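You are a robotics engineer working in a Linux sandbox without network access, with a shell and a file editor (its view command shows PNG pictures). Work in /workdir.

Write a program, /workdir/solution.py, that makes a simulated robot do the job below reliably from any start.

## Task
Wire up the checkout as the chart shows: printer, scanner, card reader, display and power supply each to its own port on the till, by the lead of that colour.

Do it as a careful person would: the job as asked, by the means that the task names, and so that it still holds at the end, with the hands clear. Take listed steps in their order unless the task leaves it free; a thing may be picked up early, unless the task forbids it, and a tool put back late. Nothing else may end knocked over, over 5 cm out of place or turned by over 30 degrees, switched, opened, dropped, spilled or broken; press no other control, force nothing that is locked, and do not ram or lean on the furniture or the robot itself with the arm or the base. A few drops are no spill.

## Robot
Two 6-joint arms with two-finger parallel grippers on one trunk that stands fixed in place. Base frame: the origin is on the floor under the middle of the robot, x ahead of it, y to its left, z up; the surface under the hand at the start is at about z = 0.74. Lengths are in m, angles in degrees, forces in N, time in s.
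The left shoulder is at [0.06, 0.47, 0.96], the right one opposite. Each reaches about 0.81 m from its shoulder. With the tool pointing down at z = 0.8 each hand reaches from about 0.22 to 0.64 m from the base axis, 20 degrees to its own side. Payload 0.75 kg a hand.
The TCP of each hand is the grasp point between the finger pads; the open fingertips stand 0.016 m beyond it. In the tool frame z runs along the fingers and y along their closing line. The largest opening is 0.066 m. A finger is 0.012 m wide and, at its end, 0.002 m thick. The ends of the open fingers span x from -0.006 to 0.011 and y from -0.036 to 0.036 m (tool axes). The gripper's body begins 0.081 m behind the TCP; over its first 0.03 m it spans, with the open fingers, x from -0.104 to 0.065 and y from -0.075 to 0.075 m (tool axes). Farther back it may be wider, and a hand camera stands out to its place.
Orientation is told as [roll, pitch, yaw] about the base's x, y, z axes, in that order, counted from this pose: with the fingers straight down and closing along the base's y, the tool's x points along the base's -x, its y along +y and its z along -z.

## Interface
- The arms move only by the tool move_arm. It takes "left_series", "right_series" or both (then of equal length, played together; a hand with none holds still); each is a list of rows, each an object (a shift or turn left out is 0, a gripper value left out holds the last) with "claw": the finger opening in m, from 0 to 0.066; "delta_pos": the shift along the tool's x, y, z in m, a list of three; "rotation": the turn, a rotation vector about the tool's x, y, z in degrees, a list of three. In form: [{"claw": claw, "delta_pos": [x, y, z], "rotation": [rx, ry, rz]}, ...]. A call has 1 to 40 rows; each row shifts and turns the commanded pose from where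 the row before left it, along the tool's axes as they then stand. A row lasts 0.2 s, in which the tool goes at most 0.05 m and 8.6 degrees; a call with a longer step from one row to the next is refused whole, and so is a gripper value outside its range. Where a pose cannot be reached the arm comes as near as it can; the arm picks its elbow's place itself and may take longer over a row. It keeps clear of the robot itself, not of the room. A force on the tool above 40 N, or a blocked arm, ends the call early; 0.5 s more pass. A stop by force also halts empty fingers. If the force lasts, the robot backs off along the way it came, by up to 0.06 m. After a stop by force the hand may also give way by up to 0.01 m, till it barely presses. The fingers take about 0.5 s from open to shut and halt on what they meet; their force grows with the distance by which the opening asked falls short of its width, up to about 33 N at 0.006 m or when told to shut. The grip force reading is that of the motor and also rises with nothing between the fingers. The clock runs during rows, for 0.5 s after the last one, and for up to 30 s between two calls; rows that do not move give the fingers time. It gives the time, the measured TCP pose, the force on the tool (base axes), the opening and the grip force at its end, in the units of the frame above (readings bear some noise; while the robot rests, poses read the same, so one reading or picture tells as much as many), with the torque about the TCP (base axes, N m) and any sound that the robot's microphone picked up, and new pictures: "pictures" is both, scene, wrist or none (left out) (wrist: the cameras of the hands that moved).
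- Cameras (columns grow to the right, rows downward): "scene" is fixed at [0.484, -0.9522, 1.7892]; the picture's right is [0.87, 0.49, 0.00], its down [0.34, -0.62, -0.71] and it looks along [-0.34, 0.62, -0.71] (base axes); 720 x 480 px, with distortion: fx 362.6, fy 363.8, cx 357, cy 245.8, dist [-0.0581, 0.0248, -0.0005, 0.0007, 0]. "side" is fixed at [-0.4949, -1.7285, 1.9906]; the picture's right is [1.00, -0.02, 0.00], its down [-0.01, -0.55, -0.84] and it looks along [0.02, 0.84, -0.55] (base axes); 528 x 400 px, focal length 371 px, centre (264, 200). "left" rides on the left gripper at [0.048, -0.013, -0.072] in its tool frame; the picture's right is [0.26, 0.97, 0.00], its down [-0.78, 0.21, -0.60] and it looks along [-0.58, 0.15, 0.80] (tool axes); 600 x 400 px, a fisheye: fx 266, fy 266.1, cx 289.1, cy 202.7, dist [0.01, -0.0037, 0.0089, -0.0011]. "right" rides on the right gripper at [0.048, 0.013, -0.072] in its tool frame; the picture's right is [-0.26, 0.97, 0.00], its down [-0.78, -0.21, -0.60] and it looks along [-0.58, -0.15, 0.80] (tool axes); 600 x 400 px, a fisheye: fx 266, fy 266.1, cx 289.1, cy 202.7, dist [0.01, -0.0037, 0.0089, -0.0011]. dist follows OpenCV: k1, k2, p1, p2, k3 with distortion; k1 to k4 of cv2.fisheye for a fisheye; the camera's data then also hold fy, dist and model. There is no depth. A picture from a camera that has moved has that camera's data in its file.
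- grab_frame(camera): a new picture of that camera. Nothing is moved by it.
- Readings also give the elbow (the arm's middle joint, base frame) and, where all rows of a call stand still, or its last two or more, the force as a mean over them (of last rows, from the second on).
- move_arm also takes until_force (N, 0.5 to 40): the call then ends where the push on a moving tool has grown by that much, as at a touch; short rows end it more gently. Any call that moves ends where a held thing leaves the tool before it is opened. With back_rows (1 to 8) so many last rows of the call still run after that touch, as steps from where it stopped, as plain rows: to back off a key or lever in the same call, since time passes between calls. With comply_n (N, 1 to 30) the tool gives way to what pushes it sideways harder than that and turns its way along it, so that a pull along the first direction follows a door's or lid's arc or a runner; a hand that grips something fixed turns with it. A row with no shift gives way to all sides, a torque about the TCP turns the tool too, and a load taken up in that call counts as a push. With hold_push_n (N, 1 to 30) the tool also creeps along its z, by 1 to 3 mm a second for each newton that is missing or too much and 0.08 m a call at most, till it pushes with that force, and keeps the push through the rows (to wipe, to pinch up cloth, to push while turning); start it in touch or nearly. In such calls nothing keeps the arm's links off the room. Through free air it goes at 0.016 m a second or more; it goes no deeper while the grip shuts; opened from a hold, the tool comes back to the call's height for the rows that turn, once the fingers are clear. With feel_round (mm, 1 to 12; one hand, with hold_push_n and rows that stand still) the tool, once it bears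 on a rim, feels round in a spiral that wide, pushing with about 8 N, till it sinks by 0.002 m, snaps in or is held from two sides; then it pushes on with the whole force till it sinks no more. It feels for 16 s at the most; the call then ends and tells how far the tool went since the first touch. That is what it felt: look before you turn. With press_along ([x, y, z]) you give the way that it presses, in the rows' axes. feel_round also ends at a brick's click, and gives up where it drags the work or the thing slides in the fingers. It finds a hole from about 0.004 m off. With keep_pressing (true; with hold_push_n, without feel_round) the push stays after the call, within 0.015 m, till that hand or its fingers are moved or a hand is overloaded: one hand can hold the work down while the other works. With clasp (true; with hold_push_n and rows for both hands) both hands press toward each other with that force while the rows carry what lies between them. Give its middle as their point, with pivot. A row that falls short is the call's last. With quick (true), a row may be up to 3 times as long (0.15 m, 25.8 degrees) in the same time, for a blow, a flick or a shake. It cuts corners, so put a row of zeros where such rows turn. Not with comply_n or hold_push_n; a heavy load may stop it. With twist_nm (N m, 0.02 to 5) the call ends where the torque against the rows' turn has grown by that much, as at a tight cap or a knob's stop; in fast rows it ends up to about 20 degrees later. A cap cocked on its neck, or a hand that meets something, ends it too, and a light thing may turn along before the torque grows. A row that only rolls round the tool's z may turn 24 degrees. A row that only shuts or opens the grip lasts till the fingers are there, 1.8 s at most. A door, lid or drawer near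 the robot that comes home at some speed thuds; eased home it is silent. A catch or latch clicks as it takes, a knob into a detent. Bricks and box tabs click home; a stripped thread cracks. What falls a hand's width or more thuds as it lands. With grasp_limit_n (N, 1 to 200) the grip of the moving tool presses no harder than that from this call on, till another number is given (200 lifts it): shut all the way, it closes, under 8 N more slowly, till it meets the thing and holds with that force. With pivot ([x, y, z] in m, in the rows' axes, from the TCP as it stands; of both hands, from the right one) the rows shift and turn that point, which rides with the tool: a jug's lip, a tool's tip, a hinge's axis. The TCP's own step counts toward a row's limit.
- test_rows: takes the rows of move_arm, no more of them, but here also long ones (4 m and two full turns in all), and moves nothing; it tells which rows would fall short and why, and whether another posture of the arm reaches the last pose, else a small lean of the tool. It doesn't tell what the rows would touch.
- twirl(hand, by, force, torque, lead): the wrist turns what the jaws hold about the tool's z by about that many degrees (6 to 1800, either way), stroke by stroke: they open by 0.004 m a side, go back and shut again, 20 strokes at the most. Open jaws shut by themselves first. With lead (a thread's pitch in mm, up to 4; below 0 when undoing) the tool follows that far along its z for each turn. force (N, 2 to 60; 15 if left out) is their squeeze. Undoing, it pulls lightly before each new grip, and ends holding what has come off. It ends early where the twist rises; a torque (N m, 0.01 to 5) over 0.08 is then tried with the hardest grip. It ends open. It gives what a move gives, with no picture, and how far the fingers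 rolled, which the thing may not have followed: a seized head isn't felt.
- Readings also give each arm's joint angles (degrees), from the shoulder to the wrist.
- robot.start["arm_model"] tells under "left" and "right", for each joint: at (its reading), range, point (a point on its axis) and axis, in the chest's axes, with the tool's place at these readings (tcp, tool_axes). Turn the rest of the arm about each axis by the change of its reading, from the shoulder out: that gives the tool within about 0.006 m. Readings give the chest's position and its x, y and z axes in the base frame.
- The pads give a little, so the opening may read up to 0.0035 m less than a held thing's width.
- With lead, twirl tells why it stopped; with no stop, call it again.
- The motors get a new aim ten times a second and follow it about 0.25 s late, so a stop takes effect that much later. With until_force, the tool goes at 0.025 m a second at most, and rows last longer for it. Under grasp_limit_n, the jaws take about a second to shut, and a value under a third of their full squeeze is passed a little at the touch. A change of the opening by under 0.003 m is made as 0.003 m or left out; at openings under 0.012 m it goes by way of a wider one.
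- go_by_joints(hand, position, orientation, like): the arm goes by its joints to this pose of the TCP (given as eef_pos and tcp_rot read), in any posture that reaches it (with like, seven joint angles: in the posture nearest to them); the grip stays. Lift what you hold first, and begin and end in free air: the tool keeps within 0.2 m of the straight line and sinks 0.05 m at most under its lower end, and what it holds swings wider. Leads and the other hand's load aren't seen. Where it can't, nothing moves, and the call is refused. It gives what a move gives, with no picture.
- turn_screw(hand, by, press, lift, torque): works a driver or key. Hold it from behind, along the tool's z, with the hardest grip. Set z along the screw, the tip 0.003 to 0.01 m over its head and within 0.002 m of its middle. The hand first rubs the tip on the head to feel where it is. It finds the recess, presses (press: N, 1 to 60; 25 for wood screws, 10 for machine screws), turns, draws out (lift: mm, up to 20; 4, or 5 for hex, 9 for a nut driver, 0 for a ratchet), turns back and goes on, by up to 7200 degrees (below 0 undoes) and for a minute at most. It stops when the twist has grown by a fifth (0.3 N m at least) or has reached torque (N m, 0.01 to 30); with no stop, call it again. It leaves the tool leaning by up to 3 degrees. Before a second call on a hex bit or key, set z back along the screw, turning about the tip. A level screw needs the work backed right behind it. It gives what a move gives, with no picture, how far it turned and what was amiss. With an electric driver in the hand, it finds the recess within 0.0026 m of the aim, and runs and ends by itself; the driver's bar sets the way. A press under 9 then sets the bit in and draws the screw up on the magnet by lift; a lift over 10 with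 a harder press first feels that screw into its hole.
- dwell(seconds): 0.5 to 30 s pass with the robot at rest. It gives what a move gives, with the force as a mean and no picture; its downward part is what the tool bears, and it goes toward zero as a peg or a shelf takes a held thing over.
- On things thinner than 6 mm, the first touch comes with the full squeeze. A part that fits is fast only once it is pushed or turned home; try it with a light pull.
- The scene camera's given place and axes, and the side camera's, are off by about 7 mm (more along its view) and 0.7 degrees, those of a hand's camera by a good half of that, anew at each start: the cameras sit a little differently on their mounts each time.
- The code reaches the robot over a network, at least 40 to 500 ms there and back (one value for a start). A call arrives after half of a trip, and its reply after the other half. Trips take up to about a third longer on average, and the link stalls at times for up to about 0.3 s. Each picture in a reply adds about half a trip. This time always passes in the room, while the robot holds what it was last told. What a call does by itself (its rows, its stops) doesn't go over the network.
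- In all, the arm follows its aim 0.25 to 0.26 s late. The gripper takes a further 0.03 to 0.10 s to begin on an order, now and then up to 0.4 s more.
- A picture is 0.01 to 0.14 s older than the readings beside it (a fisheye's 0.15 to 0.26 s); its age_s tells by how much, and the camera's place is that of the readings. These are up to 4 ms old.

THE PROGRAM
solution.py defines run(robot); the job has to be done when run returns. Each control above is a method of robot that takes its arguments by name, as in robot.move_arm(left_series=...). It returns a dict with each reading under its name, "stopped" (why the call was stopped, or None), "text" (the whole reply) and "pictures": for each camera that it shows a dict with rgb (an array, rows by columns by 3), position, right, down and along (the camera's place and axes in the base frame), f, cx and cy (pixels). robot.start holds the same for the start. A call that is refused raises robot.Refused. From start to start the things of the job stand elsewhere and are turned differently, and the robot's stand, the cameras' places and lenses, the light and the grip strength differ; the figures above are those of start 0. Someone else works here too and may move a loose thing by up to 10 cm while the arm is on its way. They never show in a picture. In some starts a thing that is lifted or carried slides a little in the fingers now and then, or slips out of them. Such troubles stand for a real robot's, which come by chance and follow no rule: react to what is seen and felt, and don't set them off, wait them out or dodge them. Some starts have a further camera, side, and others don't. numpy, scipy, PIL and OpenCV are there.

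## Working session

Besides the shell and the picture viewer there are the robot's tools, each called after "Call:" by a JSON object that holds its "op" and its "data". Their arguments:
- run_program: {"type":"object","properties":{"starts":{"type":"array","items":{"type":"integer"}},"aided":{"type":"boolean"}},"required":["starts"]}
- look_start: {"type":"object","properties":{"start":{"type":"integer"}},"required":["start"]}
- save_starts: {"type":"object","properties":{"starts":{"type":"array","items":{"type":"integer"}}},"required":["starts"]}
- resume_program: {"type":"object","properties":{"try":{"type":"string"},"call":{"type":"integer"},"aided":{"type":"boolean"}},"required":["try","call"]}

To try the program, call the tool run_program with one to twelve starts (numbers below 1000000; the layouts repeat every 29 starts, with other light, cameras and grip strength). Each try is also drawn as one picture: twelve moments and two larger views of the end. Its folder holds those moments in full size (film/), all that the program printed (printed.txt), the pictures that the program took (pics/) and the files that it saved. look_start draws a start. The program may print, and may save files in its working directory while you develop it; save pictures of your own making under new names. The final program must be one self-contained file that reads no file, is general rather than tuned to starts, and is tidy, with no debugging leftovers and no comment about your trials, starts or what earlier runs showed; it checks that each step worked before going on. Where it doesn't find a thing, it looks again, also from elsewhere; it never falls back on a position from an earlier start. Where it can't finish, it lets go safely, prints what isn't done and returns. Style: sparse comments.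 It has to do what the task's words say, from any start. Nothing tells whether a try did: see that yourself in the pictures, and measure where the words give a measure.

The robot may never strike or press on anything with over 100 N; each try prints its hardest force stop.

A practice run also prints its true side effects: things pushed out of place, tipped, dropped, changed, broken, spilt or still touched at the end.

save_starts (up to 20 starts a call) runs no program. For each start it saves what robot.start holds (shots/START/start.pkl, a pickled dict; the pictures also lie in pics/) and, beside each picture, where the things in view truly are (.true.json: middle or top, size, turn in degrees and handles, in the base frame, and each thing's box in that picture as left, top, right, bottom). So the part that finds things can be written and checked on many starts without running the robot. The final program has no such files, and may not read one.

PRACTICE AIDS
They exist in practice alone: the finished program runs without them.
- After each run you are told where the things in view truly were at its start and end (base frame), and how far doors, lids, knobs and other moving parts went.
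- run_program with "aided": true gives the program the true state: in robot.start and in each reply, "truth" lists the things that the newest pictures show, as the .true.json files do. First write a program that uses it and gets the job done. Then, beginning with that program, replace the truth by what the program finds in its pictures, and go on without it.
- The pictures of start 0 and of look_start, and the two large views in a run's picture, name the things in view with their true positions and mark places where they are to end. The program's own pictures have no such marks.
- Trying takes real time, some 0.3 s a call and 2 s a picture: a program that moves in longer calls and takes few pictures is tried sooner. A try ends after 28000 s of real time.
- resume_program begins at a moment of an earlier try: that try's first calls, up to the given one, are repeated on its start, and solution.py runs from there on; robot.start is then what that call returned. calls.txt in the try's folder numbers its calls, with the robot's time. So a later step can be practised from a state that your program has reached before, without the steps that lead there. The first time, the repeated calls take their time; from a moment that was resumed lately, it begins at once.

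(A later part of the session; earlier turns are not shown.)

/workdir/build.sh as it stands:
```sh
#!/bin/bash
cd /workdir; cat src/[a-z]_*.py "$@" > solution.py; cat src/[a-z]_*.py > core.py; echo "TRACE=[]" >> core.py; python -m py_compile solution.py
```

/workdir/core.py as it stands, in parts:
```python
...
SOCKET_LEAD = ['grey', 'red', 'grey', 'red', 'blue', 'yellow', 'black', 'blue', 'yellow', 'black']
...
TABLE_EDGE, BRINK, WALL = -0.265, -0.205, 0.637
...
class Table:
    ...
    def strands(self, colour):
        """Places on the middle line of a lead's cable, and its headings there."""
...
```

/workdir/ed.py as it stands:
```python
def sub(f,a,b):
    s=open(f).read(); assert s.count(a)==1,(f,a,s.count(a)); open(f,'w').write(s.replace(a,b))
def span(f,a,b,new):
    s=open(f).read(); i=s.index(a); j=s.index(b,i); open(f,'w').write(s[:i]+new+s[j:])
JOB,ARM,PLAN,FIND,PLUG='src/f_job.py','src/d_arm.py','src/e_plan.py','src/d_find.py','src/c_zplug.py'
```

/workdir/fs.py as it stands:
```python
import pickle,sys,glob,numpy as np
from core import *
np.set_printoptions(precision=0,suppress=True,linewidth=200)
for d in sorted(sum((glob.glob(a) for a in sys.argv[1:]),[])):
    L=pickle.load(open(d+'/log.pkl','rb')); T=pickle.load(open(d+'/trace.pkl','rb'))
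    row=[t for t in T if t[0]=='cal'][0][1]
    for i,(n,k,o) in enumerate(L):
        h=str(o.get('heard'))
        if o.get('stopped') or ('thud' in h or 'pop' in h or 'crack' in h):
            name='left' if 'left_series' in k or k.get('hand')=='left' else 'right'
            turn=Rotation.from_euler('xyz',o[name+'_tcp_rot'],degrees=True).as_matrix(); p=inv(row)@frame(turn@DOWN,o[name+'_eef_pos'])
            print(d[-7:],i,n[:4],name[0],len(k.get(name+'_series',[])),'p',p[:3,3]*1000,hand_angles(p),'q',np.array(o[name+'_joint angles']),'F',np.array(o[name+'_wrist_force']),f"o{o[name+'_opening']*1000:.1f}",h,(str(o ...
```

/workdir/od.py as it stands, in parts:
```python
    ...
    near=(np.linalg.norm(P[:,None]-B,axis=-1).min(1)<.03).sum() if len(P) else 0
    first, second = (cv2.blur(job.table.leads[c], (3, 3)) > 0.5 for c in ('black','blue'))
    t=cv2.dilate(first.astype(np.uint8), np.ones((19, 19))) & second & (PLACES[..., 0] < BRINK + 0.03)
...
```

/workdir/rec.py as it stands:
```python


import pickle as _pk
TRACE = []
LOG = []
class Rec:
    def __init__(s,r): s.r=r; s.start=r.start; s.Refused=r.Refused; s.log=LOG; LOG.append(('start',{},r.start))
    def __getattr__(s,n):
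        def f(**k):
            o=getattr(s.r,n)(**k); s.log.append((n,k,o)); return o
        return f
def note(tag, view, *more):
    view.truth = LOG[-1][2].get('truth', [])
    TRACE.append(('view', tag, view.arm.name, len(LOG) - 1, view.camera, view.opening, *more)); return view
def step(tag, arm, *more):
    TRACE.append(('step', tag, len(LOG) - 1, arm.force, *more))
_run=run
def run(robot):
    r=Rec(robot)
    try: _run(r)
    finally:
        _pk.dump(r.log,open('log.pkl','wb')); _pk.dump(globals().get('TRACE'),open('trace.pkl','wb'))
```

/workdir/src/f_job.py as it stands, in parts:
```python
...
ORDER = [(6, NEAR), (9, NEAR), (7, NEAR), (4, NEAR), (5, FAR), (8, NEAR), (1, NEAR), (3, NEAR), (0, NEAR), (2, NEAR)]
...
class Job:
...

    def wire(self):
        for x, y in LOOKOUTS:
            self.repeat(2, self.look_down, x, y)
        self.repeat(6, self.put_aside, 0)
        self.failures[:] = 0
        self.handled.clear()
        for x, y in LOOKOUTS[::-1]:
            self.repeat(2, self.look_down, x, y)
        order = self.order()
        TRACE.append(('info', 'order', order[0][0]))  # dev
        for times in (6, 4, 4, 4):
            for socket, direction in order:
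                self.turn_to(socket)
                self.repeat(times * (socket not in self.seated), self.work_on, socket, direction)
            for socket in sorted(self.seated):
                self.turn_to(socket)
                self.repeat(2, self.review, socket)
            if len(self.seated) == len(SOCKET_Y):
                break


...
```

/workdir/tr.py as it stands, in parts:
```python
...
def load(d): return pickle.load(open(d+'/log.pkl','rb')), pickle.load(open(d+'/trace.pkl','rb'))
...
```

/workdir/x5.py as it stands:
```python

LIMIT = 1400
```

```bash
cd /workdir && python - <<'EOF'
from ed import *
span(JOB,'        first, second = (cv2.blur','    def wire(self):','''        first, second = (self.table.strands(SOCKET_LEAD[ORDER[k][0]])[0] for k in (0, 2))
        touching = (np.linalg.norm(first[:, None] - second, axis=-1) < 0.03).any(1) & (first[:, 0] < BRINK + 0.03)
        return ORDER[2:4] + ORDER[:2] + ORDER[4:] if touching.sum() > 50 else ORDER

''')
EOF
./build.sh x5.py rec.py; python - <<'EOF'
used=set(range(72))|{73,74,79,85,87,90,111}|set(range(92,104))
for l in [0,1,2,3,4,5,8,12,17,18,19,20,21,22,23,25,26,27,28]:
    print(l,[s for s in range(72,200) if s%29==l and s not in used][:2],end='; ')
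EOF
```

```text
0 [116, 145]; 1 [88, 117]; 2 [89, 118]; 3 [119, 148]; 4 [91, 120]; 5 [121, 150]; 8 [124, 153]; 12 [128, 157]; 17 [75, 104]; 18 [76, 105]; 19 [77, 106]; 20 [78, 107]; 21 [108, 137]; 22 [80, 109]; 23 [81, 110]; 25 [83, 112]; 26 [84, 113]; 27 [114, 143]; 28 [86, 115]; 
```

Call:
{"op": "run_program", "data": {"starts": [116,88,89,119,91,121,75,76,77,78,124,128], "aided": true}}

```text
start 116: the program ran to its end; ended at 932 s after 700 calls; force stops 0; side effects: none; picture: runs/020_start116/film.png
truly, at the start (base frame, m): grey lead middle [0.409, -0.145, 0.742]; grey plug middle [0.411, -0.242, 0.745], turned -151.0 degrees; grey plug middle [0.447, -0.222, 0.745], turned -151.0 degrees; red lead middle [0.45, 0.267, 0.742]; red plug middle [0.388, 0.386, 0.745], turned 25.0 degrees; red plug middle [0.424, 0.402, 0.745], turned 25.0 degrees; blue lead middle [0.303, -0.246, 0.743]; blue plug middle [0.3, -0.107, 0.746], turned -7.0 degrees; blue plug middle [0.34, -0.112, 0.746], turned -7.0 degrees; yellow lead middle [0.331, 0.292, 0.742]; yellow plug middle [0.304, 0.159, 0.745], turned 177.0 degrees; yellow plug middle [0.344, 0.156, 0.745], turned 177.0 degrees; black lead middle [0.407, -0.036, 0.743]; black plug middle [0.384, 0.045, 0.746], turned 28.0 degrees; black plug middle [0.419, 0.063, 0.746], turned 28.0 degrees
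truly, at the end (base frame, m): grey lead middle [0.385, 0.239, 0.765]; grey plug middle [0.479, 0.13, 0.779], turned -90.0 degrees; grey plug middle [0.479, 0.385, 0.78], turned -89.0 degrees; red lead middle [0.397, 0.142, 0.772]; red plug middle [0.479, 0.234, 0.779], turned -88.0 degrees; red plug middle [0.479, 0.085, 0.78], turned -90.0 degrees; blue lead middle [0.354, -0.054, 0.756]; blue plug middle [0.481, 0.039, 0.78], turned -89.0 degrees; blue plug middle [0.481, -0.145, 0.78], turned -91.0 degrees; yellow lead middle [0.383, -0.13, 0.768]; yellow plug middle [0.479, -0.006, 0.78], turned -88.0 degrees; yellow plug middle [0.479, -0.25, 0.779], turned -91.0 degrees; black lead middle [0.432, -0.212, 0.769]; black plug middle [0.48, -0.345, 0.78], turned -90.0 degrees; black plug middle [0.48, -0.051, 0.78], turned -88.0 degrees

start 88: the program ran to its end; ended at 1422 s after 945 calls; force stops 0; side effects: none; picture: runs/020_start88/film.png
truly, at the start (base frame, m): grey lead middle [0.351, -0.172, 0.744]; grey plug middle [0.314, -0.301, 0.745], turned 178.0 degrees; grey plug middle [0.359, -0.31, 0.745], turned 174.0 degrees; red lead middle [0.336, 0.279, 0.743]; red plug middle [0.388, 0.405, 0.745], turned -26.0 degrees; red plug middle [0.422, 0.385, 0.745], turned -28.0 degrees; blue lead middle [0.392, -0.192, 0.743]; blue plug middle [0.287, -0.098, 0.746], turned 32.0 degrees; blue plug middle [0.324, -0.075, 0.747], turned 41.0 degrees; yellow lead middle [0.354, 0.203, 0.743]; yellow plug middle [0.304, 0.08, 0.745], turned 162.0 degrees; yellow plug middle [0.338, 0.065, 0.745], turned 166.0 degrees; black lead middle [0.453, -0.035, 0.742]; black plug middle [0.398, 0.087, 0.746], turned 21.0 degrees; black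 plug middle [0.435, 0.102, 0.746], turned 21.0 degrees; wiring chart middle [0.762, 0.081, 0.873], turned -89.0 degrees
truly, at the end (base frame, m): grey lead middle [0.385, 0.255, 0.763]; grey plug middle [0.479, 0.383, 0.78], turned -86.0 degrees; grey plug middle [0.479, 0.13, 0.78], turned -90.0 degrees; red lead middle [0.365, 0.155, 0.759]; red plug middle [0.478, 0.086, 0.779], turned -92.0 degrees; red plug middle [0.479, 0.234, 0.78], turned -88.0 degrees; blue lead middle [0.353, -0.055, 0.758]; blue plug middle [0.481, 0.04, 0.78], turned -90.0 degrees; blue plug middle [0.481, -0.145, 0.78], turned -91.0 degrees; yellow lead middle [0.381, -0.127, 0.762]; yellow plug middle [0.479, -0.006, 0.779], turned -89.0 degrees; yellow plug middle [0.479, -0.25, 0.78], turned -92.0 degrees; black lead middle [0.45, -0.212, 0.757]; black plug middle [0.48, -0.345, 0.78], turned -90.0 degrees; black plug middle [0.479, -0.05, 0.78], turned -90.0 degrees

start 89: the program ran to its end; ended at 865 s after 601 calls; force stops 0; side effects: none; picture: runs/020_start89/film.png
truly, at the start (base frame, m): grey lead middle [0.399, -0.179, 0.742]; grey plug middle [0.392, -0.318, 0.745], turned -161.0 degrees; grey plug middle [0.43, -0.305, 0.745], turned -161.0 degrees; red lead middle [0.313, 0.304, 0.742]; red plug middle [0.317, 0.44, 0.745], turned -10.0 degrees; red plug middle [0.357, 0.433, 0.745], turned -10.0 degrees; blue lead middle [0.335, -0.217, 0.743]; blue plug middle [0.299, -0.084, 0.746], turned 7.0 degrees; blue plug middle [0.338, -0.079, 0.746], turned 7.0 degrees; yellow lead middle [0.355, 0.222, 0.742]; yellow plug middle [0.272, 0.113, 0.745], turned 151.0 degrees; yellow plug middle [0.307, 0.094, 0.745], turned 151.0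 degrees; black lead middle [0.432, -0.048, 0.744]; black plug middle [0.419, 0.078, 0.746], turned 13.0 degrees; black plug middle [0.458, 0.087, 0.746], turned 13.0 degrees; wiring chart middle [0.754, 0.076, 0.873], turned -85.0 degrees
truly, at the end (base frame, m): grey lead middle [0.392, 0.256, 0.763]; grey plug middle [0.48, 0.385, 0.78], turned -90.0 degrees; grey plug middle [0.479, 0.13, 0.78], turned -91.0 degrees; red lead middle [0.366, 0.155, 0.76]; red plug middle [0.479, 0.085, 0.78], turned -90.0 degrees; red plug middle [0.48, 0.235, 0.78], turned -90.0 degrees; blue lead middle [0.354, -0.053, 0.758]; blue plug middle [0.481, 0.04, 0.78], turned -90.0 degrees; blue plug middle [0.481, -0.145, 0.78], turned -90.0 degrees; yellow lead middle [0.401, -0.163, 0.771]; yellow plug middle [0.479, -0.006, 0.78], turned -90.0 degrees; yellow plug middle [0.478, -0.25, 0.78], turned -91.0 degrees; black lead middle [0.407, -0.196, 0.765]; black plug middle [0.479, -0.345, 0.78], turned -91.0 degrees; black plug middle [0.478, -0.051, 0.78], turned -88.0 degrees

start 119: the program ran to its end; ended at 1051 s after 614 calls; force stops 0; side effects: none; picture: runs/020_start119/film.png
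truly, at the start (base frame, m): grey lead middle [0.416, -0.115, 0.742]; grey plug middle [0.395, -0.221, 0.745], turned 164.0 degrees; grey plug middle [0.433, -0.232, 0.745], turned 164.0 degrees; red lead middle [0.419, 0.286, 0.742]; red plug middle [0.408, 0.422, 0.745], turned -4.0 degrees; red plug middle [0.448, 0.42, 0.745], turned -4.0 degrees; blue lead middle [0.357, -0.218, 0.743]; blue plug middle [0.323, -0.086, 0.746], turned 12.0 degrees; blue plug middle [0.362, -0.078, 0.747], turned 12.0 degrees; yellow lead middle [0.327, 0.349, 0.742]; yellow plug middle [0.291, 0.217, 0.745], turned 173.0 degrees; yellow plug middle [0.331, 0.213, 0.745], turned 173.0 degrees; black lead middle [0.429, -0.031, 0.744]; black plug middle [0.413, 0.093, 0.746], turned 14.0 degrees; black plug middle [0.452, 0.103, 0.746], turned 14.0 degrees
truly, at the end (base frame, m): grey lead middle [0.402, 0.279, 0.773]; grey plug middle [0.479, 0.434, 0.78], turned -88.0 degrees; grey plug middle [0.479, 0.18, 0.78], turned -90.0 degrees; red lead middle [0.414, 0.166, 0.762]; red plug middle [0.479, 0.135, 0.78], turned -90.0 degrees; red plug middle [0.479, 0.284, 0.78], turned -87.0 degrees; blue lead middle [0.354, 0.002, 0.757]; blue plug middle [0.481, 0.09, 0.78], turned -89.0 degrees; blue plug middle [0.481, -0.095, 0.78], turned -91.0 degrees; yellow lead middle [0.39, -0.085, 0.773]; yellow plug middle [0.479, 0.045, 0.78], turned -89.0 degrees; black lead middle [0.427, -0.153, 0.781]; black plug middle [0.48, -0.294, 0.78], turned -92.0 degrees; black plug middle [0.479, -0.001, 0.78], turned -87.0 degrees

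start 91: the program ran to its end; ended at 1014 s after 746 calls; force stops 0; side effects: none; picture: runs/020_start91/film.png
truly, at the start (base frame, m): grey lead middle [0.327, -0.19, 0.742]; grey plug middle [0.377, -0.317, 0.745], turned -150.0 degrees; grey plug middle [0.411, -0.297, 0.745], turned -150.0 degrees; red lead middle [0.368, 0.299, 0.742]; red plug middle [0.296, 0.417, 0.745], turned 15.0 degrees; red plug middle [0.334, 0.428, 0.745], turned 15.0 degrees; blue lead middle [0.371, -0.138, 0.743]; blue plug middle [0.293, -0.024, 0.746], turned 26.0 degrees; blue plug middle [0.329, -0.006, 0.746], turned 26.0 degrees; yellow lead middle [0.291, 0.332, 0.742]; yellow plug middle [0.303, 0.202, 0.745], turned -179.0 degrees; yellow plug middle [0.343, 0.203, 0.745], turned -179.0 degrees; black lead middle [0.435, 0.001, 0.743]; black plug middle [0.389, 0.13, 0.746], turned 11.0 degrees; black plug middle [0.428, 0.137, 0.746], turned 11.0 degrees
truly, at the end (base frame, m): grey lead middle [0.443, 0.225, 0.759]; grey plug middle [0.479, 0.384, 0.78], turned -87.0 degrees; grey plug middle [0.479, 0.13, 0.78], turned -91.0 degrees; red lead middle [0.413, 0.106, 0.762]; red plug middle [0.479, 0.085, 0.78], turned -90.0 degrees; red plug middle [0.479, 0.234, 0.78], turned -87.0 degrees; blue lead middle [0.353, -0.053, 0.759]; blue plug middle [0.481, 0.04, 0.78], turned -90.0 degrees; blue plug middle [0.481, -0.145, 0.78], turned -91.0 degrees; yellow lead middle [0.42, -0.167, 0.766]; yellow plug middle [0.479, -0.006, 0.78], turned -89.0 degrees; yellow plug middle [0.479, -0.25, 0.78], turned -89.0 degrees; black lead middle [0.448, -0.219, 0.757]; black plug middle [0.478, -0.345, 0.78], turned -89.0 degrees; black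 plug middle [0.479, -0.051, 0.78], turned -89.0 degrees

start 121: the program ran to its end; ended at 1032 s after 799 calls; force stops 0; side effects: none; picture: runs/020_start121/film.png
truly, at the start (base frame, m): grey lead middle [0.417, -0.197, 0.742]; grey plug middle [0.366, -0.324, 0.745], turned 167.0 degrees; grey plug middle [0.405, -0.333, 0.745], turned 167.0 degrees; red lead middle [0.416, 0.158, 0.742]; red plug middle [0.409, 0.284, 0.745], turned -36.0 degrees; red plug middle [0.441, 0.26, 0.745], turned -36.0 degrees; blue lead middle [0.279, -0.195, 0.743]; blue plug middle [0.254, -0.059, 0.746], turned 2.0 degrees; blue plug middle [0.294, -0.057, 0.746], turned 2.0 degrees; yellow lead middle [0.354, 0.275, 0.742]; yellow plug middle [0.324, 0.142, 0.745], turned 176.0 degrees; yellow plug middle [0.364, 0.139, 0.745], turned 176.0 degrees; black lead middle [0.429, -0.074, 0.744]; black plug middle [0.382, 0.05, 0.746], turned 21.0 degrees; black plug middle [0.42, 0.064, 0.746], turned 21.0 degrees
truly, at the end (base frame, m): grey lead middle [0.386, 0.207, 0.761]; grey plug middle [0.479, 0.334, 0.78], turned -89.0 degrees; grey plug middle [0.479, 0.08, 0.78], turned -90.0 degrees; red lead middle [0.448, 0.046, 0.761]; red plug middle [0.48, 0.035, 0.78], turned -90.0 degrees; red plug middle [0.479, 0.185, 0.78], turned -89.0 degrees; blue lead middle [0.353, -0.103, 0.758]; blue plug middle [0.481, -0.01, 0.78], turned -89.0 degrees; blue plug middle [0.481, -0.195, 0.78], turned -90.0 degrees; yellow lead middle [0.405, -0.212, 0.775]; yellow plug middle [0.479, -0.056, 0.78], turned -88.0 degrees; yellow plug middle [0.479, -0.3, 0.781], turned -90.0 degrees; black lead middle [0.422, -0.259, 0.781]; black plug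 middle [0.48, -0.395, 0.78], turned -90.0 degrees; black plug middle [0.479, -0.1, 0.78], turned -89.0 degrees

start 75: the program ran to its end; ended at 1561 s after 1016 calls; force stops 1, the hardest at 40 N; side effects: none; picture: runs/020_start75/film.png
truly, at the start (base frame, m): grey lead middle [0.442, -0.139, 0.743]; grey plug middle [0.449, -0.275, 0.745], turned -169.0 degrees; grey plug middle [0.488, -0.267, 0.745], turned -168.0 degrees; red lead middle [0.504, 0.427, 0.742]; red plug middle [0.441, 0.541, 0.745], turned 34.0 degrees; red plug middle [0.474, 0.563, 0.745], turned 34.0 degrees; blue lead middle [0.396, -0.056, 0.743]; blue plug middle [0.354, 0.076, 0.746], turned 10.0 degrees; blue plug middle [0.393, 0.083, 0.746], turned 9.0 degrees; yellow lead middle [0.429, 0.368, 0.742]; yellow plug middle [0.369, 0.245, 0.745], turned 162.0 degrees; yellow plug middle [0.407, 0.233, 0.745], turned 162.0 degrees; black lead middle [0.504, 0.107, 0.742]; black plug middle [0.463, 0.235, 0.746], turned 14.0 degrees; black plug middle [0.502, 0.245, 0.746], turned 14.0 degrees
truly, at the end (base frame, m): grey lead middle [0.414, 0.357, 0.757]; grey plug middle [0.53, 0.23, 0.78], turned -90.0 degrees; grey plug middle [0.53, 0.485, 0.78], turned -90.0 degrees; red lead middle [0.43, 0.235, 0.759]; red plug middle [0.53, 0.185, 0.78], turned -90.0 degrees; red plug middle [0.529, 0.334, 0.78], turned -87.0 degrees; blue lead middle [0.352, -0.081, 0.761]; blue plug middle [0.531, -0.045, 0.78], turned 91.0 degrees; blue plug middle [0.238, -0.066, 0.631], turned 139.0 degrees; yellow lead middle [0.453, -0.046, 0.772]; yellow plug middle [0.529, 0.095, 0.78], turned -90.0 degrees; yellow plug middle [0.529, -0.15, 0.78], turned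 -90.0 degrees; black lead middle [0.497, -0.115, 0.758]; black plug middle [0.53, -0.245, 0.78], turned -90.0 degrees; black plug middle [0.529, 0.049, 0.78], turned -87.0 degrees
Not done: the blue lead is not plugged into the till.

start 76: the program ran to its end; ended at 1011 s after 661 calls; force stops 0; side effects: none; picture: runs/020_start76/film.png
truly, at the start (base frame, m): grey lead middle [0.368, -0.115, 0.742]; grey plug middle [0.404, -0.247, 0.745], turned -156.0 degrees; grey plug middle [0.441, -0.231, 0.745], turned -156.0 degrees; red lead middle [0.372, 0.271, 0.742]; red plug middle [0.348, 0.408, 0.745], turned -6.0 degrees; red plug middle [0.388, 0.404, 0.745], turned -6.0 degrees; blue lead middle [0.344, -0.227, 0.743]; blue plug middle [0.284, -0.103, 0.746], turned 18.0 degrees; blue plug middle [0.322, -0.091, 0.746], turned 18.0 degrees; yellow lead middle [0.265, 0.337, 0.742]; yellow plug middle [0.299, 0.205, 0.745], turned -157.0 degrees; yellow plug middle [0.336, 0.221, 0.745], turned -157.0 degrees; black lead middle [0.411, -0.064, 0.742]; black plug middle [0.392, 0.073, 0.746], turned -22.0 degrees; black plug middle [0.43, 0.058, 0.746], turned -22.0 degrees
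truly, at the end (base frame, m): grey lead middle [0.392, 0.256, 0.758]; grey plug middle [0.479, 0.385, 0.78], turned -89.0 degrees; grey plug middle [0.479, 0.13, 0.78], turned -90.0 degrees; red lead middle [0.412, 0.108, 0.762]; red plug middle [0.479, 0.085, 0.78], turned -90.0 degrees; red plug middle [0.479, 0.235, 0.78], turned -90.0 degrees; blue lead middle [0.354, -0.052, 0.757]; blue plug middle [0.481, 0.04, 0.78], turned -89.0 degrees; blue plug middle [0.481, -0.145, 0.78], turned -91.0 degrees; yellow lead middle [0.414, -0.164, 0.765]; yellow plug middle [0.479, -0.006, 0.78], turned -88.0 degrees; yellow plug middle [0.478, -0.25, 0.78], turned -89.0 degrees; black lead middle [0.453, -0.219, 0.758]; black plug middle [0.479, -0.345, 0.78], turned -90.0 degrees; black plug middle [0.48, -0.05, 0.78], turned -90.0 degrees

start 77: the program ran to its end; ended at 1025 s after 789 calls; force stops 1, the hardest at 40 N; side effects: none; picture: runs/020_start77/film.png
truly, at the start (base frame, m): grey lead middle [0.387, -0.216, 0.743]; grey plug middle [0.366, -0.354, 0.745], turned -168.0 degrees; grey plug middle [0.405, -0.346, 0.745], turned -168.0 degrees; red lead middle [0.408, 0.245, 0.742]; red plug middle [0.419, 0.383, 0.745], turned -18.0 degrees; red plug middle [0.457, 0.37, 0.745], turned -18.0 degrees; blue lead middle [0.283, -0.26, 0.743]; blue plug middle [0.325, -0.128, 0.746], turned -26.0 degrees; blue plug middle [0.361, -0.145, 0.746], turned -26.0 degrees; yellow lead middle [0.296, 0.268, 0.742]; yellow plug middle [0.316, 0.133, 0.745], turned -163.0 degrees; yellow plug middle [0.354, 0.145, 0.745], turned -163.0 degrees; black lead middle [0.416, -0.022, 0.743]; black plug middle [0.418, 0.115, 0.746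], turned -9.0 degrees; black plug middle [0.458, 0.108, 0.746], turned -9.0 degrees
truly, at the end (base frame, m): grey lead middle [0.383, 0.256, 0.76]; grey plug middle [0.479, 0.384, 0.78], turned -88.0 degrees; grey plug middle [0.478, 0.13, 0.779], turned -90.0 degrees; red lead middle [0.404, 0.112, 0.762]; red plug middle [0.479, 0.085, 0.78], turned -90.0 degrees; red plug middle [0.479, 0.235, 0.78], turned -89.0 degrees; blue lead middle [0.354, -0.053, 0.757]; blue plug middle [0.481, 0.04, 0.78], turned -89.0 degrees; blue plug middle [0.481, -0.145, 0.78], turned -91.0 degrees; yellow lead middle [0.386, -0.133, 0.773]; yellow plug middle [0.479, -0.006, 0.78], turned -89.0 degrees; yellow plug middle [0.479, -0.25, 0.78], turned -90.0 degrees; black lead middle [0.439, -0.213, 0.759]; black plug middle [0.48, -0.345, 0.78], turned -90.0 degrees; black plug middle [0.48, -0.05, 0.78], turned -90.0 degrees

start 78: the program ran to its end; ended at 974 s after 665 calls; force stops 1, the hardest at 40 N; side effects: none; picture: runs/020_start78/film.png
truly, at the start (base frame, m): grey lead middle [0.261, -0.196, 0.742]; grey plug middle [0.304, -0.326, 0.745], turned -153.0 degrees; grey plug middle [0.339, -0.308, 0.745], turned -153.0 degrees; red lead middle [0.451, 0.305, 0.742]; red plug middle [0.391, 0.423, 0.745], turned 26.0 degrees; red plug middle [0.426, 0.441, 0.745], turned 26.0 degrees; blue lead middle [0.34, -0.178, 0.743]; blue plug middle [0.315, -0.042, 0.746], turned 2.0 degrees; blue plug middle [0.355, -0.041, 0.746], turned 2.0 degrees; yellow lead middle [0.26, 0.259, 0.742]; yellow plug middle [0.253, 0.123, 0.745], turned -175.0 degrees; yellow plug middle [0.293, 0.126, 0.745], turned -175.0 degrees; black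 lead middle [0.45, -0.064, 0.742]; black plug middle [0.387, 0.054, 0.746], turned 26.0 degrees; black plug middle [0.423, 0.071, 0.746], turned 26.0 degrees
truly, at the end (base frame, m): grey lead middle [0.428, 0.221, 0.763]; grey plug middle [0.479, 0.385, 0.78], turned -90.0 degrees; grey plug middle [0.479, 0.13, 0.781], turned -91.0 degrees; red lead middle [0.438, 0.111, 0.757]; red plug middle [0.479, 0.085, 0.78], turned -90.0 degrees; red plug middle [0.479, 0.235, 0.78], turned -89.0 degrees; blue lead middle [0.353, -0.054, 0.757]; blue plug middle [0.481, 0.039, 0.78], turned -89.0 degrees; blue plug middle [0.481, -0.145, 0.78], turned -91.0 degrees; yellow lead middle [0.402, -0.163, 0.77]; yellow plug middle [0.479, -0.005, 0.78], turned -89.0 degrees; yellow plug middle [0.479, -0.25, 0.78], turned -90.0 degrees; black lead middle [0.406, -0.199, 0.766]; black plug middle [0.48, -0.345, 0.78], turned -91.0 degrees; black plug middle [0.48, -0.05, 0.78], turned -89.0 degrees

start 124: the program ran to its end; ended at 1092 s after 661 calls; force stops 0; side effects: none; picture: runs/020_start124/film.png
truly, at the start (base frame, m): grey lead middle [0.426, -0.106, 0.742]; grey plug middle [0.41, -0.242, 0.745], turned -178.0 degrees; grey plug middle [0.45, -0.24, 0.745], turned -178.0 degrees; red lead middle [0.254, 0.281, 0.742]; red plug middle [0.285, 0.414, 0.745], turned -22.0 degrees; red plug middle [0.322, 0.4, 0.745], turned -22.0 degrees; blue lead middle [0.284, -0.149, 0.743]; blue plug middle [0.269, -0.011, 0.746], turned -3.0 degrees; blue plug middle [0.311, -0.013, 0.747], turned -2.0 degrees; yellow lead middle [0.344, 0.279, 0.742]; yellow plug middle [0.293, 0.152, 0.745], turned 167.0 degrees; yellow plug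 middle [0.332, 0.143, 0.745], turned 167.0 degrees; black lead middle [0.344, 0.031, 0.743]; black plug middle [0.408, 0.152, 0.746], turned -37.0 degrees; black plug middle [0.441, 0.128, 0.746], turned -37.0 degrees
truly, at the end (base frame, m): grey lead middle [0.389, 0.254, 0.77]; grey plug middle [0.479, 0.384, 0.78], turned -88.0 degrees; grey plug middle [0.479, 0.13, 0.78], turned -90.0 degrees; red lead middle [0.364, 0.155, 0.761]; red plug middle [0.479, 0.085, 0.78], turned -90.0 degrees; red plug middle [0.479, 0.234, 0.78], turned -89.0 degrees; blue lead middle [0.353, -0.054, 0.758]; blue plug middle [0.481, 0.039, 0.78], turned -89.0 degrees; blue plug middle [0.481, -0.145, 0.78], turned -91.0 degrees; yellow lead middle [0.393, -0.15, 0.779]; yellow plug middle [0.479, -0.006, 0.78], turned -87.0 degrees; yellow plug middle [0.479, -0.25, 0.781], turned -90.0 degrees; black lead middle [0.394, -0.218, 0.775]; black plug middle [0.48, -0.345, 0.78], turned -90.0 degrees; black plug middle [0.479, -0.051, 0.78], turned -89.0 degrees

start 128: the program ran to its end; ended at 1092 s after 794 calls; force stops 0; side effects: none; picture: runs/020_start128/film.png
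truly, at the start (base frame, m): grey lead middle [0.405, -0.297, 0.745]; grey plug middle [0.364, -0.42, 0.745], turned 177.0 degrees; grey plug middle [0.42, -0.442, 0.746], turned 177.0 degrees; red lead middle [0.394, 0.249, 0.742]; red plug middle [0.332, 0.37, 0.745], turned 19.0 degrees; red plug middle [0.369, 0.383, 0.745], turned 19.0 degrees; blue lead middle [0.365, -0.28, 0.744]; blue plug middle [0.277, -0.172, 0.746], turned 28.0 degrees; blue plug middle [0.312, -0.152, 0.746], turned 30.0 degrees; yellow lead middle [0.22, 0.209, 0.742]; yellow plug middle [0.215, 0.072, 0.745], turned -174.0 degrees; yellow plug middle [0.255, 0.077, 0.745], turned -174.0 degrees; black lead middle [0.347, -0.103, 0.742]; black plug middle [0.328, 0.035, 0.746], turned -15.0 degrees; black plug middle [0.367, 0.025, 0.746], turned -15.0 degrees; wiring chart middle [0.7, 0.03, 0.873], turned -91.0 degrees
truly, at the end (base frame, m): grey lead middle [0.396, 0.205, 0.757]; grey plug middle [0.429, 0.335, 0.781], turned 90.0 degrees; grey plug middle [0.428, 0.08, 0.78], turned -90.0 degrees; red lead middle [0.388, 0.066, 0.757]; red plug middle [0.429, 0.184, 0.78], turned -89.0 degrees; red plug middle [0.429, 0.035, 0.78], turned -91.0 degrees; blue lead middle [0.305, -0.101, 0.755]; blue plug middle [0.431, -0.011, 0.78], turned -89.0 degrees; blue plug middle [0.431, -0.195, 0.78], turned -91.0 degrees; yellow lead middle [0.358, -0.205, 0.766]; yellow plug middle [0.429, -0.055, 0.78], turned -90.0 degrees; yellow plug middle [0.429, -0.3, 0.78], turned -90.0 degrees; black lead middle [0.401, -0.265, 0.758]; black plug middle [0.43, -0.395, 0.78], turned -90.0 degrees; black plug middle [0.429, -0.1, 0.78], turned -89.0 degrees
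```

```bash
cd /workdir; cp -r src src_v7; python tr.py - runs/020* ; echo; python fs.py 'runs/020*'
```

```text
===== runs/020_start116 [498.2  35.7 737.5] [6] | #58 haul0 o-2.2 | #99 6 OK | #138 9 OK | #193 7 OK | #233 4 OK | #276 5 x OK | #361 8 OK | #408 1 OK | #453 3 x x OK | #575 0 OK | #622 2 ('back',) OK 
===== runs/020_start119 [492.8  86.2 737.4] [6] | #56 haul0 o-2.1 | #97 6 OK | #142 9 OK | #192 7 ('back',) OK | #242 4 ('back',) OK | #285 5 OK | #330 rel8 ('back',) | #350 8 OK | #399 1 OK | #443 3 OK | #490 0 OK | #533 2 OK 
===== runs/020_start121 [494.5  -7.7 737.2] [6] | #60 haul0 o-1.9 | #99 6 OK | #143 9 OK | #191 7 ('back',) OK | #234 4 ('back',) x x OK | #354 rel5 ('back',) | #378 5 ('back',) OK | #425 rel8 ('back',) | #445 8 ('back',) OK | #502 1 OK | #558 3 ('back',) OK | #603 0 x OK | #680 2 x OK 
===== runs/020_start124 [495.6  36.6 736.6] [7] | #58 haul0 | #98 7 ('back',) OK | #138 4 ('back',) OK | #186 6 OK | #241 rel9 | #259 9 OK | #317 5 ('back',) OK | #366 8  REL a place is out of the right hand's reach | #378 8 OK | #434 1 OK | #485 3 OK | #534 0 OK | #580 2 OK 
===== runs/020_start128 [444.3  -8.  738.6] [6] | #60 tug0 | #88 haul0 o-2.2 | #131 6 OK | #168 9 OK | #225 rel7  DIR ('back',) OK | #269 4 ('back',) OK | #328 haul5 | #372 5 OK | #434 8 OK | #495 1 OK | #547 3 OK | #600 0 x OK | #688 rel2  DIR x OK 
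===== runs/020_start75 [538.6 138.9 737.4] [6] | #56 haul0 o-2.2 | #99 6 OK | #150 rel9 | #175 9 OK | #230 rel7 ('back',) | #273 7 OK | #342 tug4 | #386 tug4 moved | #411 4 moved | #436 tug4 moved | #460 tug4 moved | #487 4 moved | #493 5 ('back',) x x o-21.4 grip | #589 5 ('back',) OK | #632 rel8 ('back',) | #656 8 OK | #702 1 x OK | #780 3 OK | #830 0 OK | #878 2 OK 
===== runs/020_start76 [491.8  43.  737.7] [6] | #56 haul0 o-1.9 | #95 6 OK | #148 9 OK | #195 7 ('back',) OK | #238 4 ('back',) OK | #284 5 ('back',) x OK | #368 rel8 | #388 8 OK | #435 1 OK | #487 3 OK | #535 0 OK | #580 2 OK 
===== runs/020_start77 [487.2  41.8 737.7] [6] | #58 haul0 o-1.9 | #98 6 OK | #149 9 OK | #197 7 OK | #240 4 OK | #284 5 x x x OK | #439 rel8 | #458 8 OK | #519 1 OK | #575 3 OK | #627 0 x OK | #709 2 OK 
===== runs/020_start78 [489.   36.7 738.1] [6] | #59 haul0 | #98 6 OK | #140 9 OK | #187 7 ('back',) OK | #228 4 OK | #269 5 ('back',) x o-21.4 grip | #355 5 ('back',) OK | #397 8 OK | #445 1 OK | #494 3 OK | #539 0 OK | #582 2 OK 
===== runs/020_start88 [494.   38.9 736.9] [6] | #58 haul0 o-1.9 | #97 rel6 | #117 6 ('back',) OK | #157 9 OK | #212 7 OK | #255 4 OK | #300 rel5S high | #314 rel5 high | #326 rel5 high | #342 haul5 | #388 haul5 | #435 haul5 o-4.4 grip | #451 8 high | #464 8 high | #476 8 high | #491 haul8 o-4.4 grip | #507 8 OK | #549 1 OK | #590 3 OK | #636 0 OK | #685 2 x x o-17.1 grip | #803 2 ('back',) OK | #865 5 ('back',) OK 
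===== runs/020_start89 [491.3  43.2 738.2] [6] | #56 haul0 o-2.2 | #97 6 OK | #143 9 OK | #192 7 OK | #233 rel4  DIR OK | #288 5 OK | #333 8 OK | #383 1 OK | #426 3 OK | #473 0 OK | #520 2 OK 
===== runs/020_start91 [494.9  44.4 738.2] [6] | #56 haul0 o-2.2 | #96 rel6 | #112 6 OK | #158 9 OK | #219 7 ('back',) OK | #262 4 shifted | #288 4 ('back',) OK | #329 5 ('back',) x OK | #420 rel8 | #440 8 OK | #493 1 OK | #539 3 OK | #582 0 OK | #625 2 x OK 
start75 563 move l 2 p [-15. -46.  60.] [-26.  -0.  -0.] q [ 45.  49.   0.  68. -24.  46.  59.] F [-2.  2.  4.] o19.8 None row 2 ( the force on the tool passed its limit at 40 N (th
start77 393 move l 2 p [-21. -55.  60.] [-30.  -4.   1.] q [ 57.  58.   0.  52. -30.  56.  67.] F [-3.  2.  2.] o19.9 None row 2 ( the force on the tool passed its limit at 40 N (th
start78 321 move l 2 p [-13. -44.  60.] [-22.  -1.   1.] q [ 54.  64.   0.  37. -19.  68.  59.] F [-3.  6. -0.] o19.9 None row 2 ( the force on the tool passed its limit at 40 N (th
```

```bash
cd /workdir && cat > p4.py <<'EOF'
import pickle,sys,glob,numpy as np
from core import *
rows=[]
for d in sorted(sum((glob.glob(a) for a in sys.argv[2:]),[])):
    T=pickle.load(open(d+'/trace.pkl','rb')); cur=[]; H=[]; W=[]; E=[]; n=0
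    for t in T:
        if t[0]=='plan': k=t[1]; arm=t[3][0]; n=0
        if t[0]=='replan': arm=t[2][0]; pitch=t[1][0]
        if t[0]=='view' and t[1]=='hand': H.append(t[8])
        if t[0]=='step' and t[1]=='p': cur.append((t[5][0],*t[4]))
        if t[0]=='step' and t[1]=='e': E.append(t[4])
        if t[0]=='step' and t[1]=='w': W.append(t[4][0])
        if t[0]=='seated' or (t[0]=='view' and t[1]=='stuck'):
            W=[]; rows.append((k,d[-3:],arm,pitch,t[0]=='seated',np.array(cur),H[-2:],W,E[-3:],n)); cur=[]; n+=1
for k,d,arm,pitch,ok,c,H,W,E,n in sorted(rows,key=lambda r:(SOCKET_LEAD[r[0]],r[0],r[1])):
    if not len(c) or (sys.argv[1]=='x' and ok and n==0 and len(c)<10): continue
    print(k,d,arm,pitch,n,'ok' if ok else 'XX',f'H{H[0]:.0f},{H[1]:.0f}',f'e{E[0][1]:.1f},{E[0][2]:.1f}>{E[2][2]:.1f}','|',' '.join(f'{x:.1f}' for x in c[:,1]),f'|y{c[np.abs(c[:,2]).argmax(),2]:.1f} z',' '.join(f'{x:.1f}' for x in c[3:,3]),'| w',' '.join(f'{x:.1f}' for x in W))
EOF
python p4.py x 'runs/020*'
```

```text
6 119 l -20 0 ok H16,13 e0.0,-0.0>0.5 | 1.1 2.1 2.4 3.6 3.7 4.2 4.5 5.1 5.4 5.9 6.0 6.1 6.2 8.9 |y-1.0 z -0.2 -0.2 0.0 0.0 -0.2 -0.2 -0.1 -0.2 -0.2 -0.2 -0.1 | w 
6 124 r -40 0 ok H11,8 e-0.3,-0.2>-0.1 | 1.1 1.6 1.9 2.7 3.8 5.1 5.7 6.7 7.8 9.0 10.8 |y-0.8 z -0.5 -0.5 -0.1 0.1 0.4 0.6 0.9 1.0 | w 
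6 t76 r -25 0 ok H16,10 e0.3,0.4>-0.0 | 1.4 2.1 2.7 2.8 3.2 4.2 5.0 5.3 5.7 5.8 6.1 6.3 8.6 10.2 |y2.1 z 0.0 0.1 0.2 0.2 0.2 0.3 0.2 0.3 -0.1 0.3 0.1 | w 
6 t78 r -25 0 ok H17,9 e-0.5,-0.1>-0.7 | 1.2 1.8 2.0 2.9 3.6 4.0 4.8 6.1 7.1 10.1 |y-1.1 z -0.6 -0.4 -0.3 -0.6 -0.4 -0.2 1.1 | w 
9 116 r -10 0 ok H20,14 e-0.2,0.2>0.0 | 1.4 1.6 2.4 3.2 3.8 4.7 5.2 5.8 7.9 10.1 |y0.3 z 0.0 0.1 -0.1 -0.1 0.0 0.4 0.3 | w 
9 128 r -10 0 ok H19,12 e0.5,0.7>0.1 | 0.8 1.2 2.2 3.3 3.6 4.0 4.8 5.0 8.0 9.8 |y0.7 z 0.1 0.1 -0.1 0.0 0.0 0.6 0.9 | w 
4 121 r -25 0 XX H24,25 e-0.4,0.7>-0.0 | 1.8 2.2 2.4 6.0 6.8 7.0 7.9 7.9 8.1 8.3 8.6 8.8 8.9 9.0 |y2.0 z -0.1 -0.0 -0.1 0.2 0.1 0.3 0.3 0.2 0.5 0.6 0.5 | w 8.6 8.5 8.4 -25.0
4 121 r -25 1 XX H23,23 e0.6,0.5>0.0 | 1.8 2.2 2.8 3.0 5.3 6.7 7.9 8.5 8.7 9.1 9.1 9.2 9.2 9.3 |y2.2 z -0.1 0.4 0.1 0.4 0.4 0.4 0.7 0.7 0.7 0.7 0.6 | w 8.7 8.6 7.1 -30.9
4 121 r -25 2 ok H24,24 e-0.6,0.0>-0.0 | 1.4 2.0 3.5 4.7 6.5 7.1 7.3 9.3 12.1 |y1.4 z 0.2 0.1 -0.0 0.0 0.1 0.2 | w 
7 t75 r -25 0 ok H21,21 e0.6,-0.2>-0.5 | 2.8 3.3 3.5 4.3 6.8 8.5 10.8 12.4 12.5 12.6 13.7 |y1.1 z -0.2 -0.1 -0.2 -0.3 -0.1 -0.2 -0.4 -0.2 | w 
0 121 l -10 0 XX H22,24 e0.5,-0.2>0.1 | 1.6 1.9 1.9 2.1 2.2 2.3 2.7 3.0 |y-0.5 z 0.2 0.2 0.2 0.3 0.3 | w 2.7 2.6 0.9 -8.6
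0 121 l -10 1 ok H24,25 e0.7,0.7>0.4 | 1.4 1.7 2.0 2.4 3.3 5.7 8.4 |y-0.4 z 0.6 0.7 0.6 1.0 | w 
0 128 l -20 0 XX H19,17 e-0.2,0.1>0.2 | 1.1 1.8 1.9 2.2 2.3 2.6 2.8 3.0 |y-0.7 z 0.3 0.3 0.2 0.2 0.2 | w 2.6 2.5 1.0 -8.3
0 128 l -20 1 ok H20,20 e0.8,0.2>0.6 | 0.9 1.3 1.7 2.9 2.9 3.6 4.1 4.8 6.2 7.9 9.0 |y-0.4 z 0.5 0.6 0.6 0.7 1.3 1.8 2.1 1.8 | w 
0 t77 l -15 0 XX H19,19 e-0.8,0.1>0.0 | 0.3 1.7 2.2 2.3 2.3 2.5 2.5 2.8 |y-1.0 z 0.1 0.2 0.2 0.2 0.2 | w 2.4 -4.1
0 t77 l -15 1 ok H18,18 e-0.6,1.3>1.0 | 0.7 0.8 1.5 2.2 3.3 4.1 6.0 8.4 |y-0.5 z 1.2 1.1 1.2 1.4 1.5 | w 
2 121 l -30 0 XX H20,20 e0.7,0.1>0.3 | 0.8 0.9 2.9 3.1 3.1 3.3 3.3 3.6 |y1.0 z 0.2 0.0 0.0 -0.1 -0.2 | w 5.5 5.4 5.4 5.1 -29.7
2 121 l -30 1 ok H22,24 e-0.5,0.5>0.5 | 0.5 0.6 0.8 3.7 4.0 6.1 9.2 |y-1.4 z 0.3 0.3 0.2 0.1 | w 
2 128 l -20 0 XX H16,17 e0.0,1.1>0.8 | 0.0 1.8 2.0 2.1 2.2 2.1 2.3 3.1 |y-1.0 z 0.7 0.7 0.7 0.8 0.7 | w 2.7 2.6 2.4 -23.8
2 128 l -20 1 ok H20,20 e-0.3,0.8>1.1 | 1.6 2.0 2.5 3.3 4.3 7.6 |y-1.1 z 1.0 1.2 1.0 | w 
2 t88 l -30 0 XX H17,17 e-1.4,1.1>-0.7 | 0.4 0.4 0.4 0.4 0.5 0.6 |y-1.7 z -0.8 -0.8 -0.8 | w -1.8
2 t88 l -30 1 XX H18,19 e-0.0,1.4>0.5 | 0.5 0.5 2.0 2.4 2.4 2.5 2.8 5.3 7.3 8.6 9.8 14.6 |y-0.8 z 0.6 0.6 0.5 0.5 1.6 2.3 2.5 2.4 2.6 | w 15.1 14.9 14.9 14.8 14.6 11.0 -27.9
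2 t91 l -25 0 XX H22,19 e-1.3,-0.6>-0.2 | -0.3 -0.3 -0.2 -0.2 -0.1 -0.1 |y-2.4 z -0.2 -0.2 -0.2 | w -1.9
2 t91 l -25 1 ok H22,22 e0.0,1.4>0.5 | 1.9 2.5 2.6 3.3 3.9 4.3 4.7 7.6 |y-0.9 z 0.5 0.7 0.7 0.3 0.6 | w 
1 t75 l -20 0 XX H22,22 e0.0,-0.0>0.1 | 2.5 2.8 2.9 3.1 3.2 3.2 3.3 3.4 |y-0.3 z -0.2 -0.2 -0.0 -0.0 -0.0 | w 3.2 3.0 1.0 -10.0
1 t75 l -20 1 ok H22,24 e0.3,1.2>0.9 | 1.5 1.9 2.7 3.1 4.5 6.0 7.8 |y-0.4 z 0.8 0.7 0.5 0.8 | w 
1 t77 l -40 0 ok H16,17 e-0.6,0.6>0.3 | 1.6 1.8 2.1 2.5 3.7 3.8 4.0 4.1 7.1 9.0 |y-1.0 z 0.2 0.4 0.3 0.2 0.1 0.6 0.3 | w 
3 116 l -10 0 XX H20,19 e-0.4,0.2>0.3 | 0.1 0.3 0.3 2.2 2.3 2.4 2.8 2.9 |y-1.9 z 0.0 0.0 0.0 -0.3 -0.2 | w 2.4 2.1 -12.3
3 116 l -10 1 XX H19,20 e-1.3,0.5>0.1 | -0.1 -0.2 0.3 2.2 2.4 3.7 3.8 3.9 4.2 5.1 6.7 6.8 6.9 6.9 |y-2.2 z 0.2 0.2 0.4 0.3 0.3 0.4 1.5 2.4 2.4 2.4 2.3 | w 6.6 6.5 6.4 6.3 6.2 6.1 6.0
3 116 l -10 2 ok H20,19 e-1.3,0.5>0.1 | 5.7 5.7 5.8 5.9 5.9 6.2 6.4 6.6 6.7 7.1 8.8 |y-1.2 z 0.3 0.3 0.1 0.2 0.1 0.1 0.2 0.5 | w 
3 128 l -25 0 ok H17,20 e-0.5,0.2>-0.0 | 1.6 2.2 2.8 2.9 4.4 4.6 4.9 5.2 7.3 9.8 |y-1.3 z -0.2 -0.1 -0.1 -0.0 0.0 0.0 -0.2 | w 
5 116 l -35 0 XX H22,23 e2.0,-1.2>-0.9 | 1.2 1.2 2.0 2.8 3.0 3.1 3.2 3.4 |y-1.8 z -0.7 -0.6 -0.6 -0.4 -0.5 | w 3.1 3.3 3.1 3.2 3.1 -59.2
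5 116 l -35 1 ok H25,24 e1.4,0.1>0.2 | 0.7 1.7 1.9 2.8 3.4 3.5 3.6 5.3 8.1 |y-1.5 z 0.4 0.3 0.5 0.4 0.4 0.2 | w 
5 121 r -25 0 ok H23,24 e0.0,0.3>-0.2 | 1.5 2.6 3.2 3.2 5.1 5.2 5.4 5.6 5.7 5.9 8.7 |y1.9 z -0.2 0.0 0.0 -0.0 -0.1 -0.1 -0.1 -0.1 | w 
5 124 l -30 0 ok H23,25 e-0.8,0.3>-0.4 | 0.2 0.4 0.4 3.2 4.4 5.0 5.2 5.3 5.8 5.8 5.9 9.8 |y-1.8 z -1.4 -1.5 -1.6 -1.6 -1.7 -2.2 -2.2 -2.1 -1.2 | w 
5 t75 l -25 0 XX H20,22 e-0.8,0.4>-0.5 | 0.7 0.7 0.8 0.8 0.9 1.0 |y-1.6 z -0.8 -0.9 -0.9 | w -3.3
5 t75 l -25 1 XX H19,22 e-0.5,0.8>0.1 | 1.0 0.9 1.3 3.4 3.7 4.0 4.2 4.2 6.6 8.9 9.1 |y-1.2 z -0.1 -0.2 -0.3 -0.3 -0.3 1.3 2.0 2.0 | w 8.7 8.5 8.4 8.3 8.2 8.2 -24.8
5 t76 l -30 0 XX H15,17 e-0.4,0.9>-0.4 | 1.1 1.1 1.2 2.9 3.0 3.0 3.0 3.5 |y-1.9 z -1.3 -1.4 -1.3 -1.2 -1.1 | w 2.7 -11.0
5 t76 l -30 1 ok H19,22 e-0.3,1.3>0.6 | 0.8 0.8 0.8 3.0 4.0 4.7 4.7 5.8 7.7 9.6 |y-1.8 z -0.3 -0.2 -0.3 -0.3 -0.1 0.3 0.3 | w 
5 t77 l -25 0 XX H18,17 e0.6,0.0>0.5 | 1.3 2.2 2.6 2.7 2.9 3.0 3.0 3.2 |y-0.9 z 0.4 0.6 0.6 0.6 0.5 | w 2.7 -11.8
5 t77 l -25 1 XX H19,21 e-0.3,1.5>1.3 | 1.4 1.4 2.7 3.0 3.4 3.4 3.4 3.4 |y-1.2 z 1.0 0.8 0.8 0.9 0.8 | w 3.1 3.1 -22.9
5 t77 l -25 2 XX H20,21 e-1.0,-1.7>-0.6 | 0.7 0.6 0.7 2.8 2.9 3.0 3.0 3.2 3.1 3.2 3.4 3.6 3.7 |y-2.1 z -1.2 -1.1 -1.1 -1.1 -1.1 -1.0 -0.9 -0.9 -0.8 -0.8 | w 2.9 -11.8
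5 t77 l -25 3 ok H21,22 e-0.5,-0.6>-0.2 | 1.3 2.1 2.9 3.7 3.7 3.8 3.8 3.8 4.1 6.7 10.0 |y-1.3 z -0.2 -0.1 -0.2 -0.2 -0.1 -0.1 0.1 0.3 | w 
5 t78 l -20 0 XX H19,19 e-1.1,0.1>0.1 | 0.4 0.3 0.3 2.6 2.9 3.0 3.2 3.8 4.0 5.7 6.6 8.9 8.9 |y-2.1 z -0.8 -0.7 -0.7 -0.7 0.6 0.5 1.0 1.0 1.2 1.2 | w 8.8 8.9 8.8 8.7 8.6 6.8 -52.8
5 t91 l -35 0 XX H21,24 e-0.1,0.3>0.6 | 0.3 0.4 0.4 0.4 0.5 0.5 |y-1.4 z 0.3 0.2 0.2 | w -1.7
5 t91 l -35 1 ok H23,25 e-0.2,0.4>0.4 | 1.1 1.3 1.4 2.9 3.1 3.3 3.6 5.0 5.4 5.2 8.4 |y-0.7 z 0.3 0.3 0.3 0.3 0.3 0.2 0.3 0.4 | w 
8 119 r -30 0 ok H24,23 e0.1,-0.2>-0.4 | 1.6 2.7 2.8 3.0 4.2 4.7 6.2 7.1 7.4 9.1 |y0.8 z -0.2 -0.2 -0.2 -0.3 -0.2 -0.2 0.0 | w 
```

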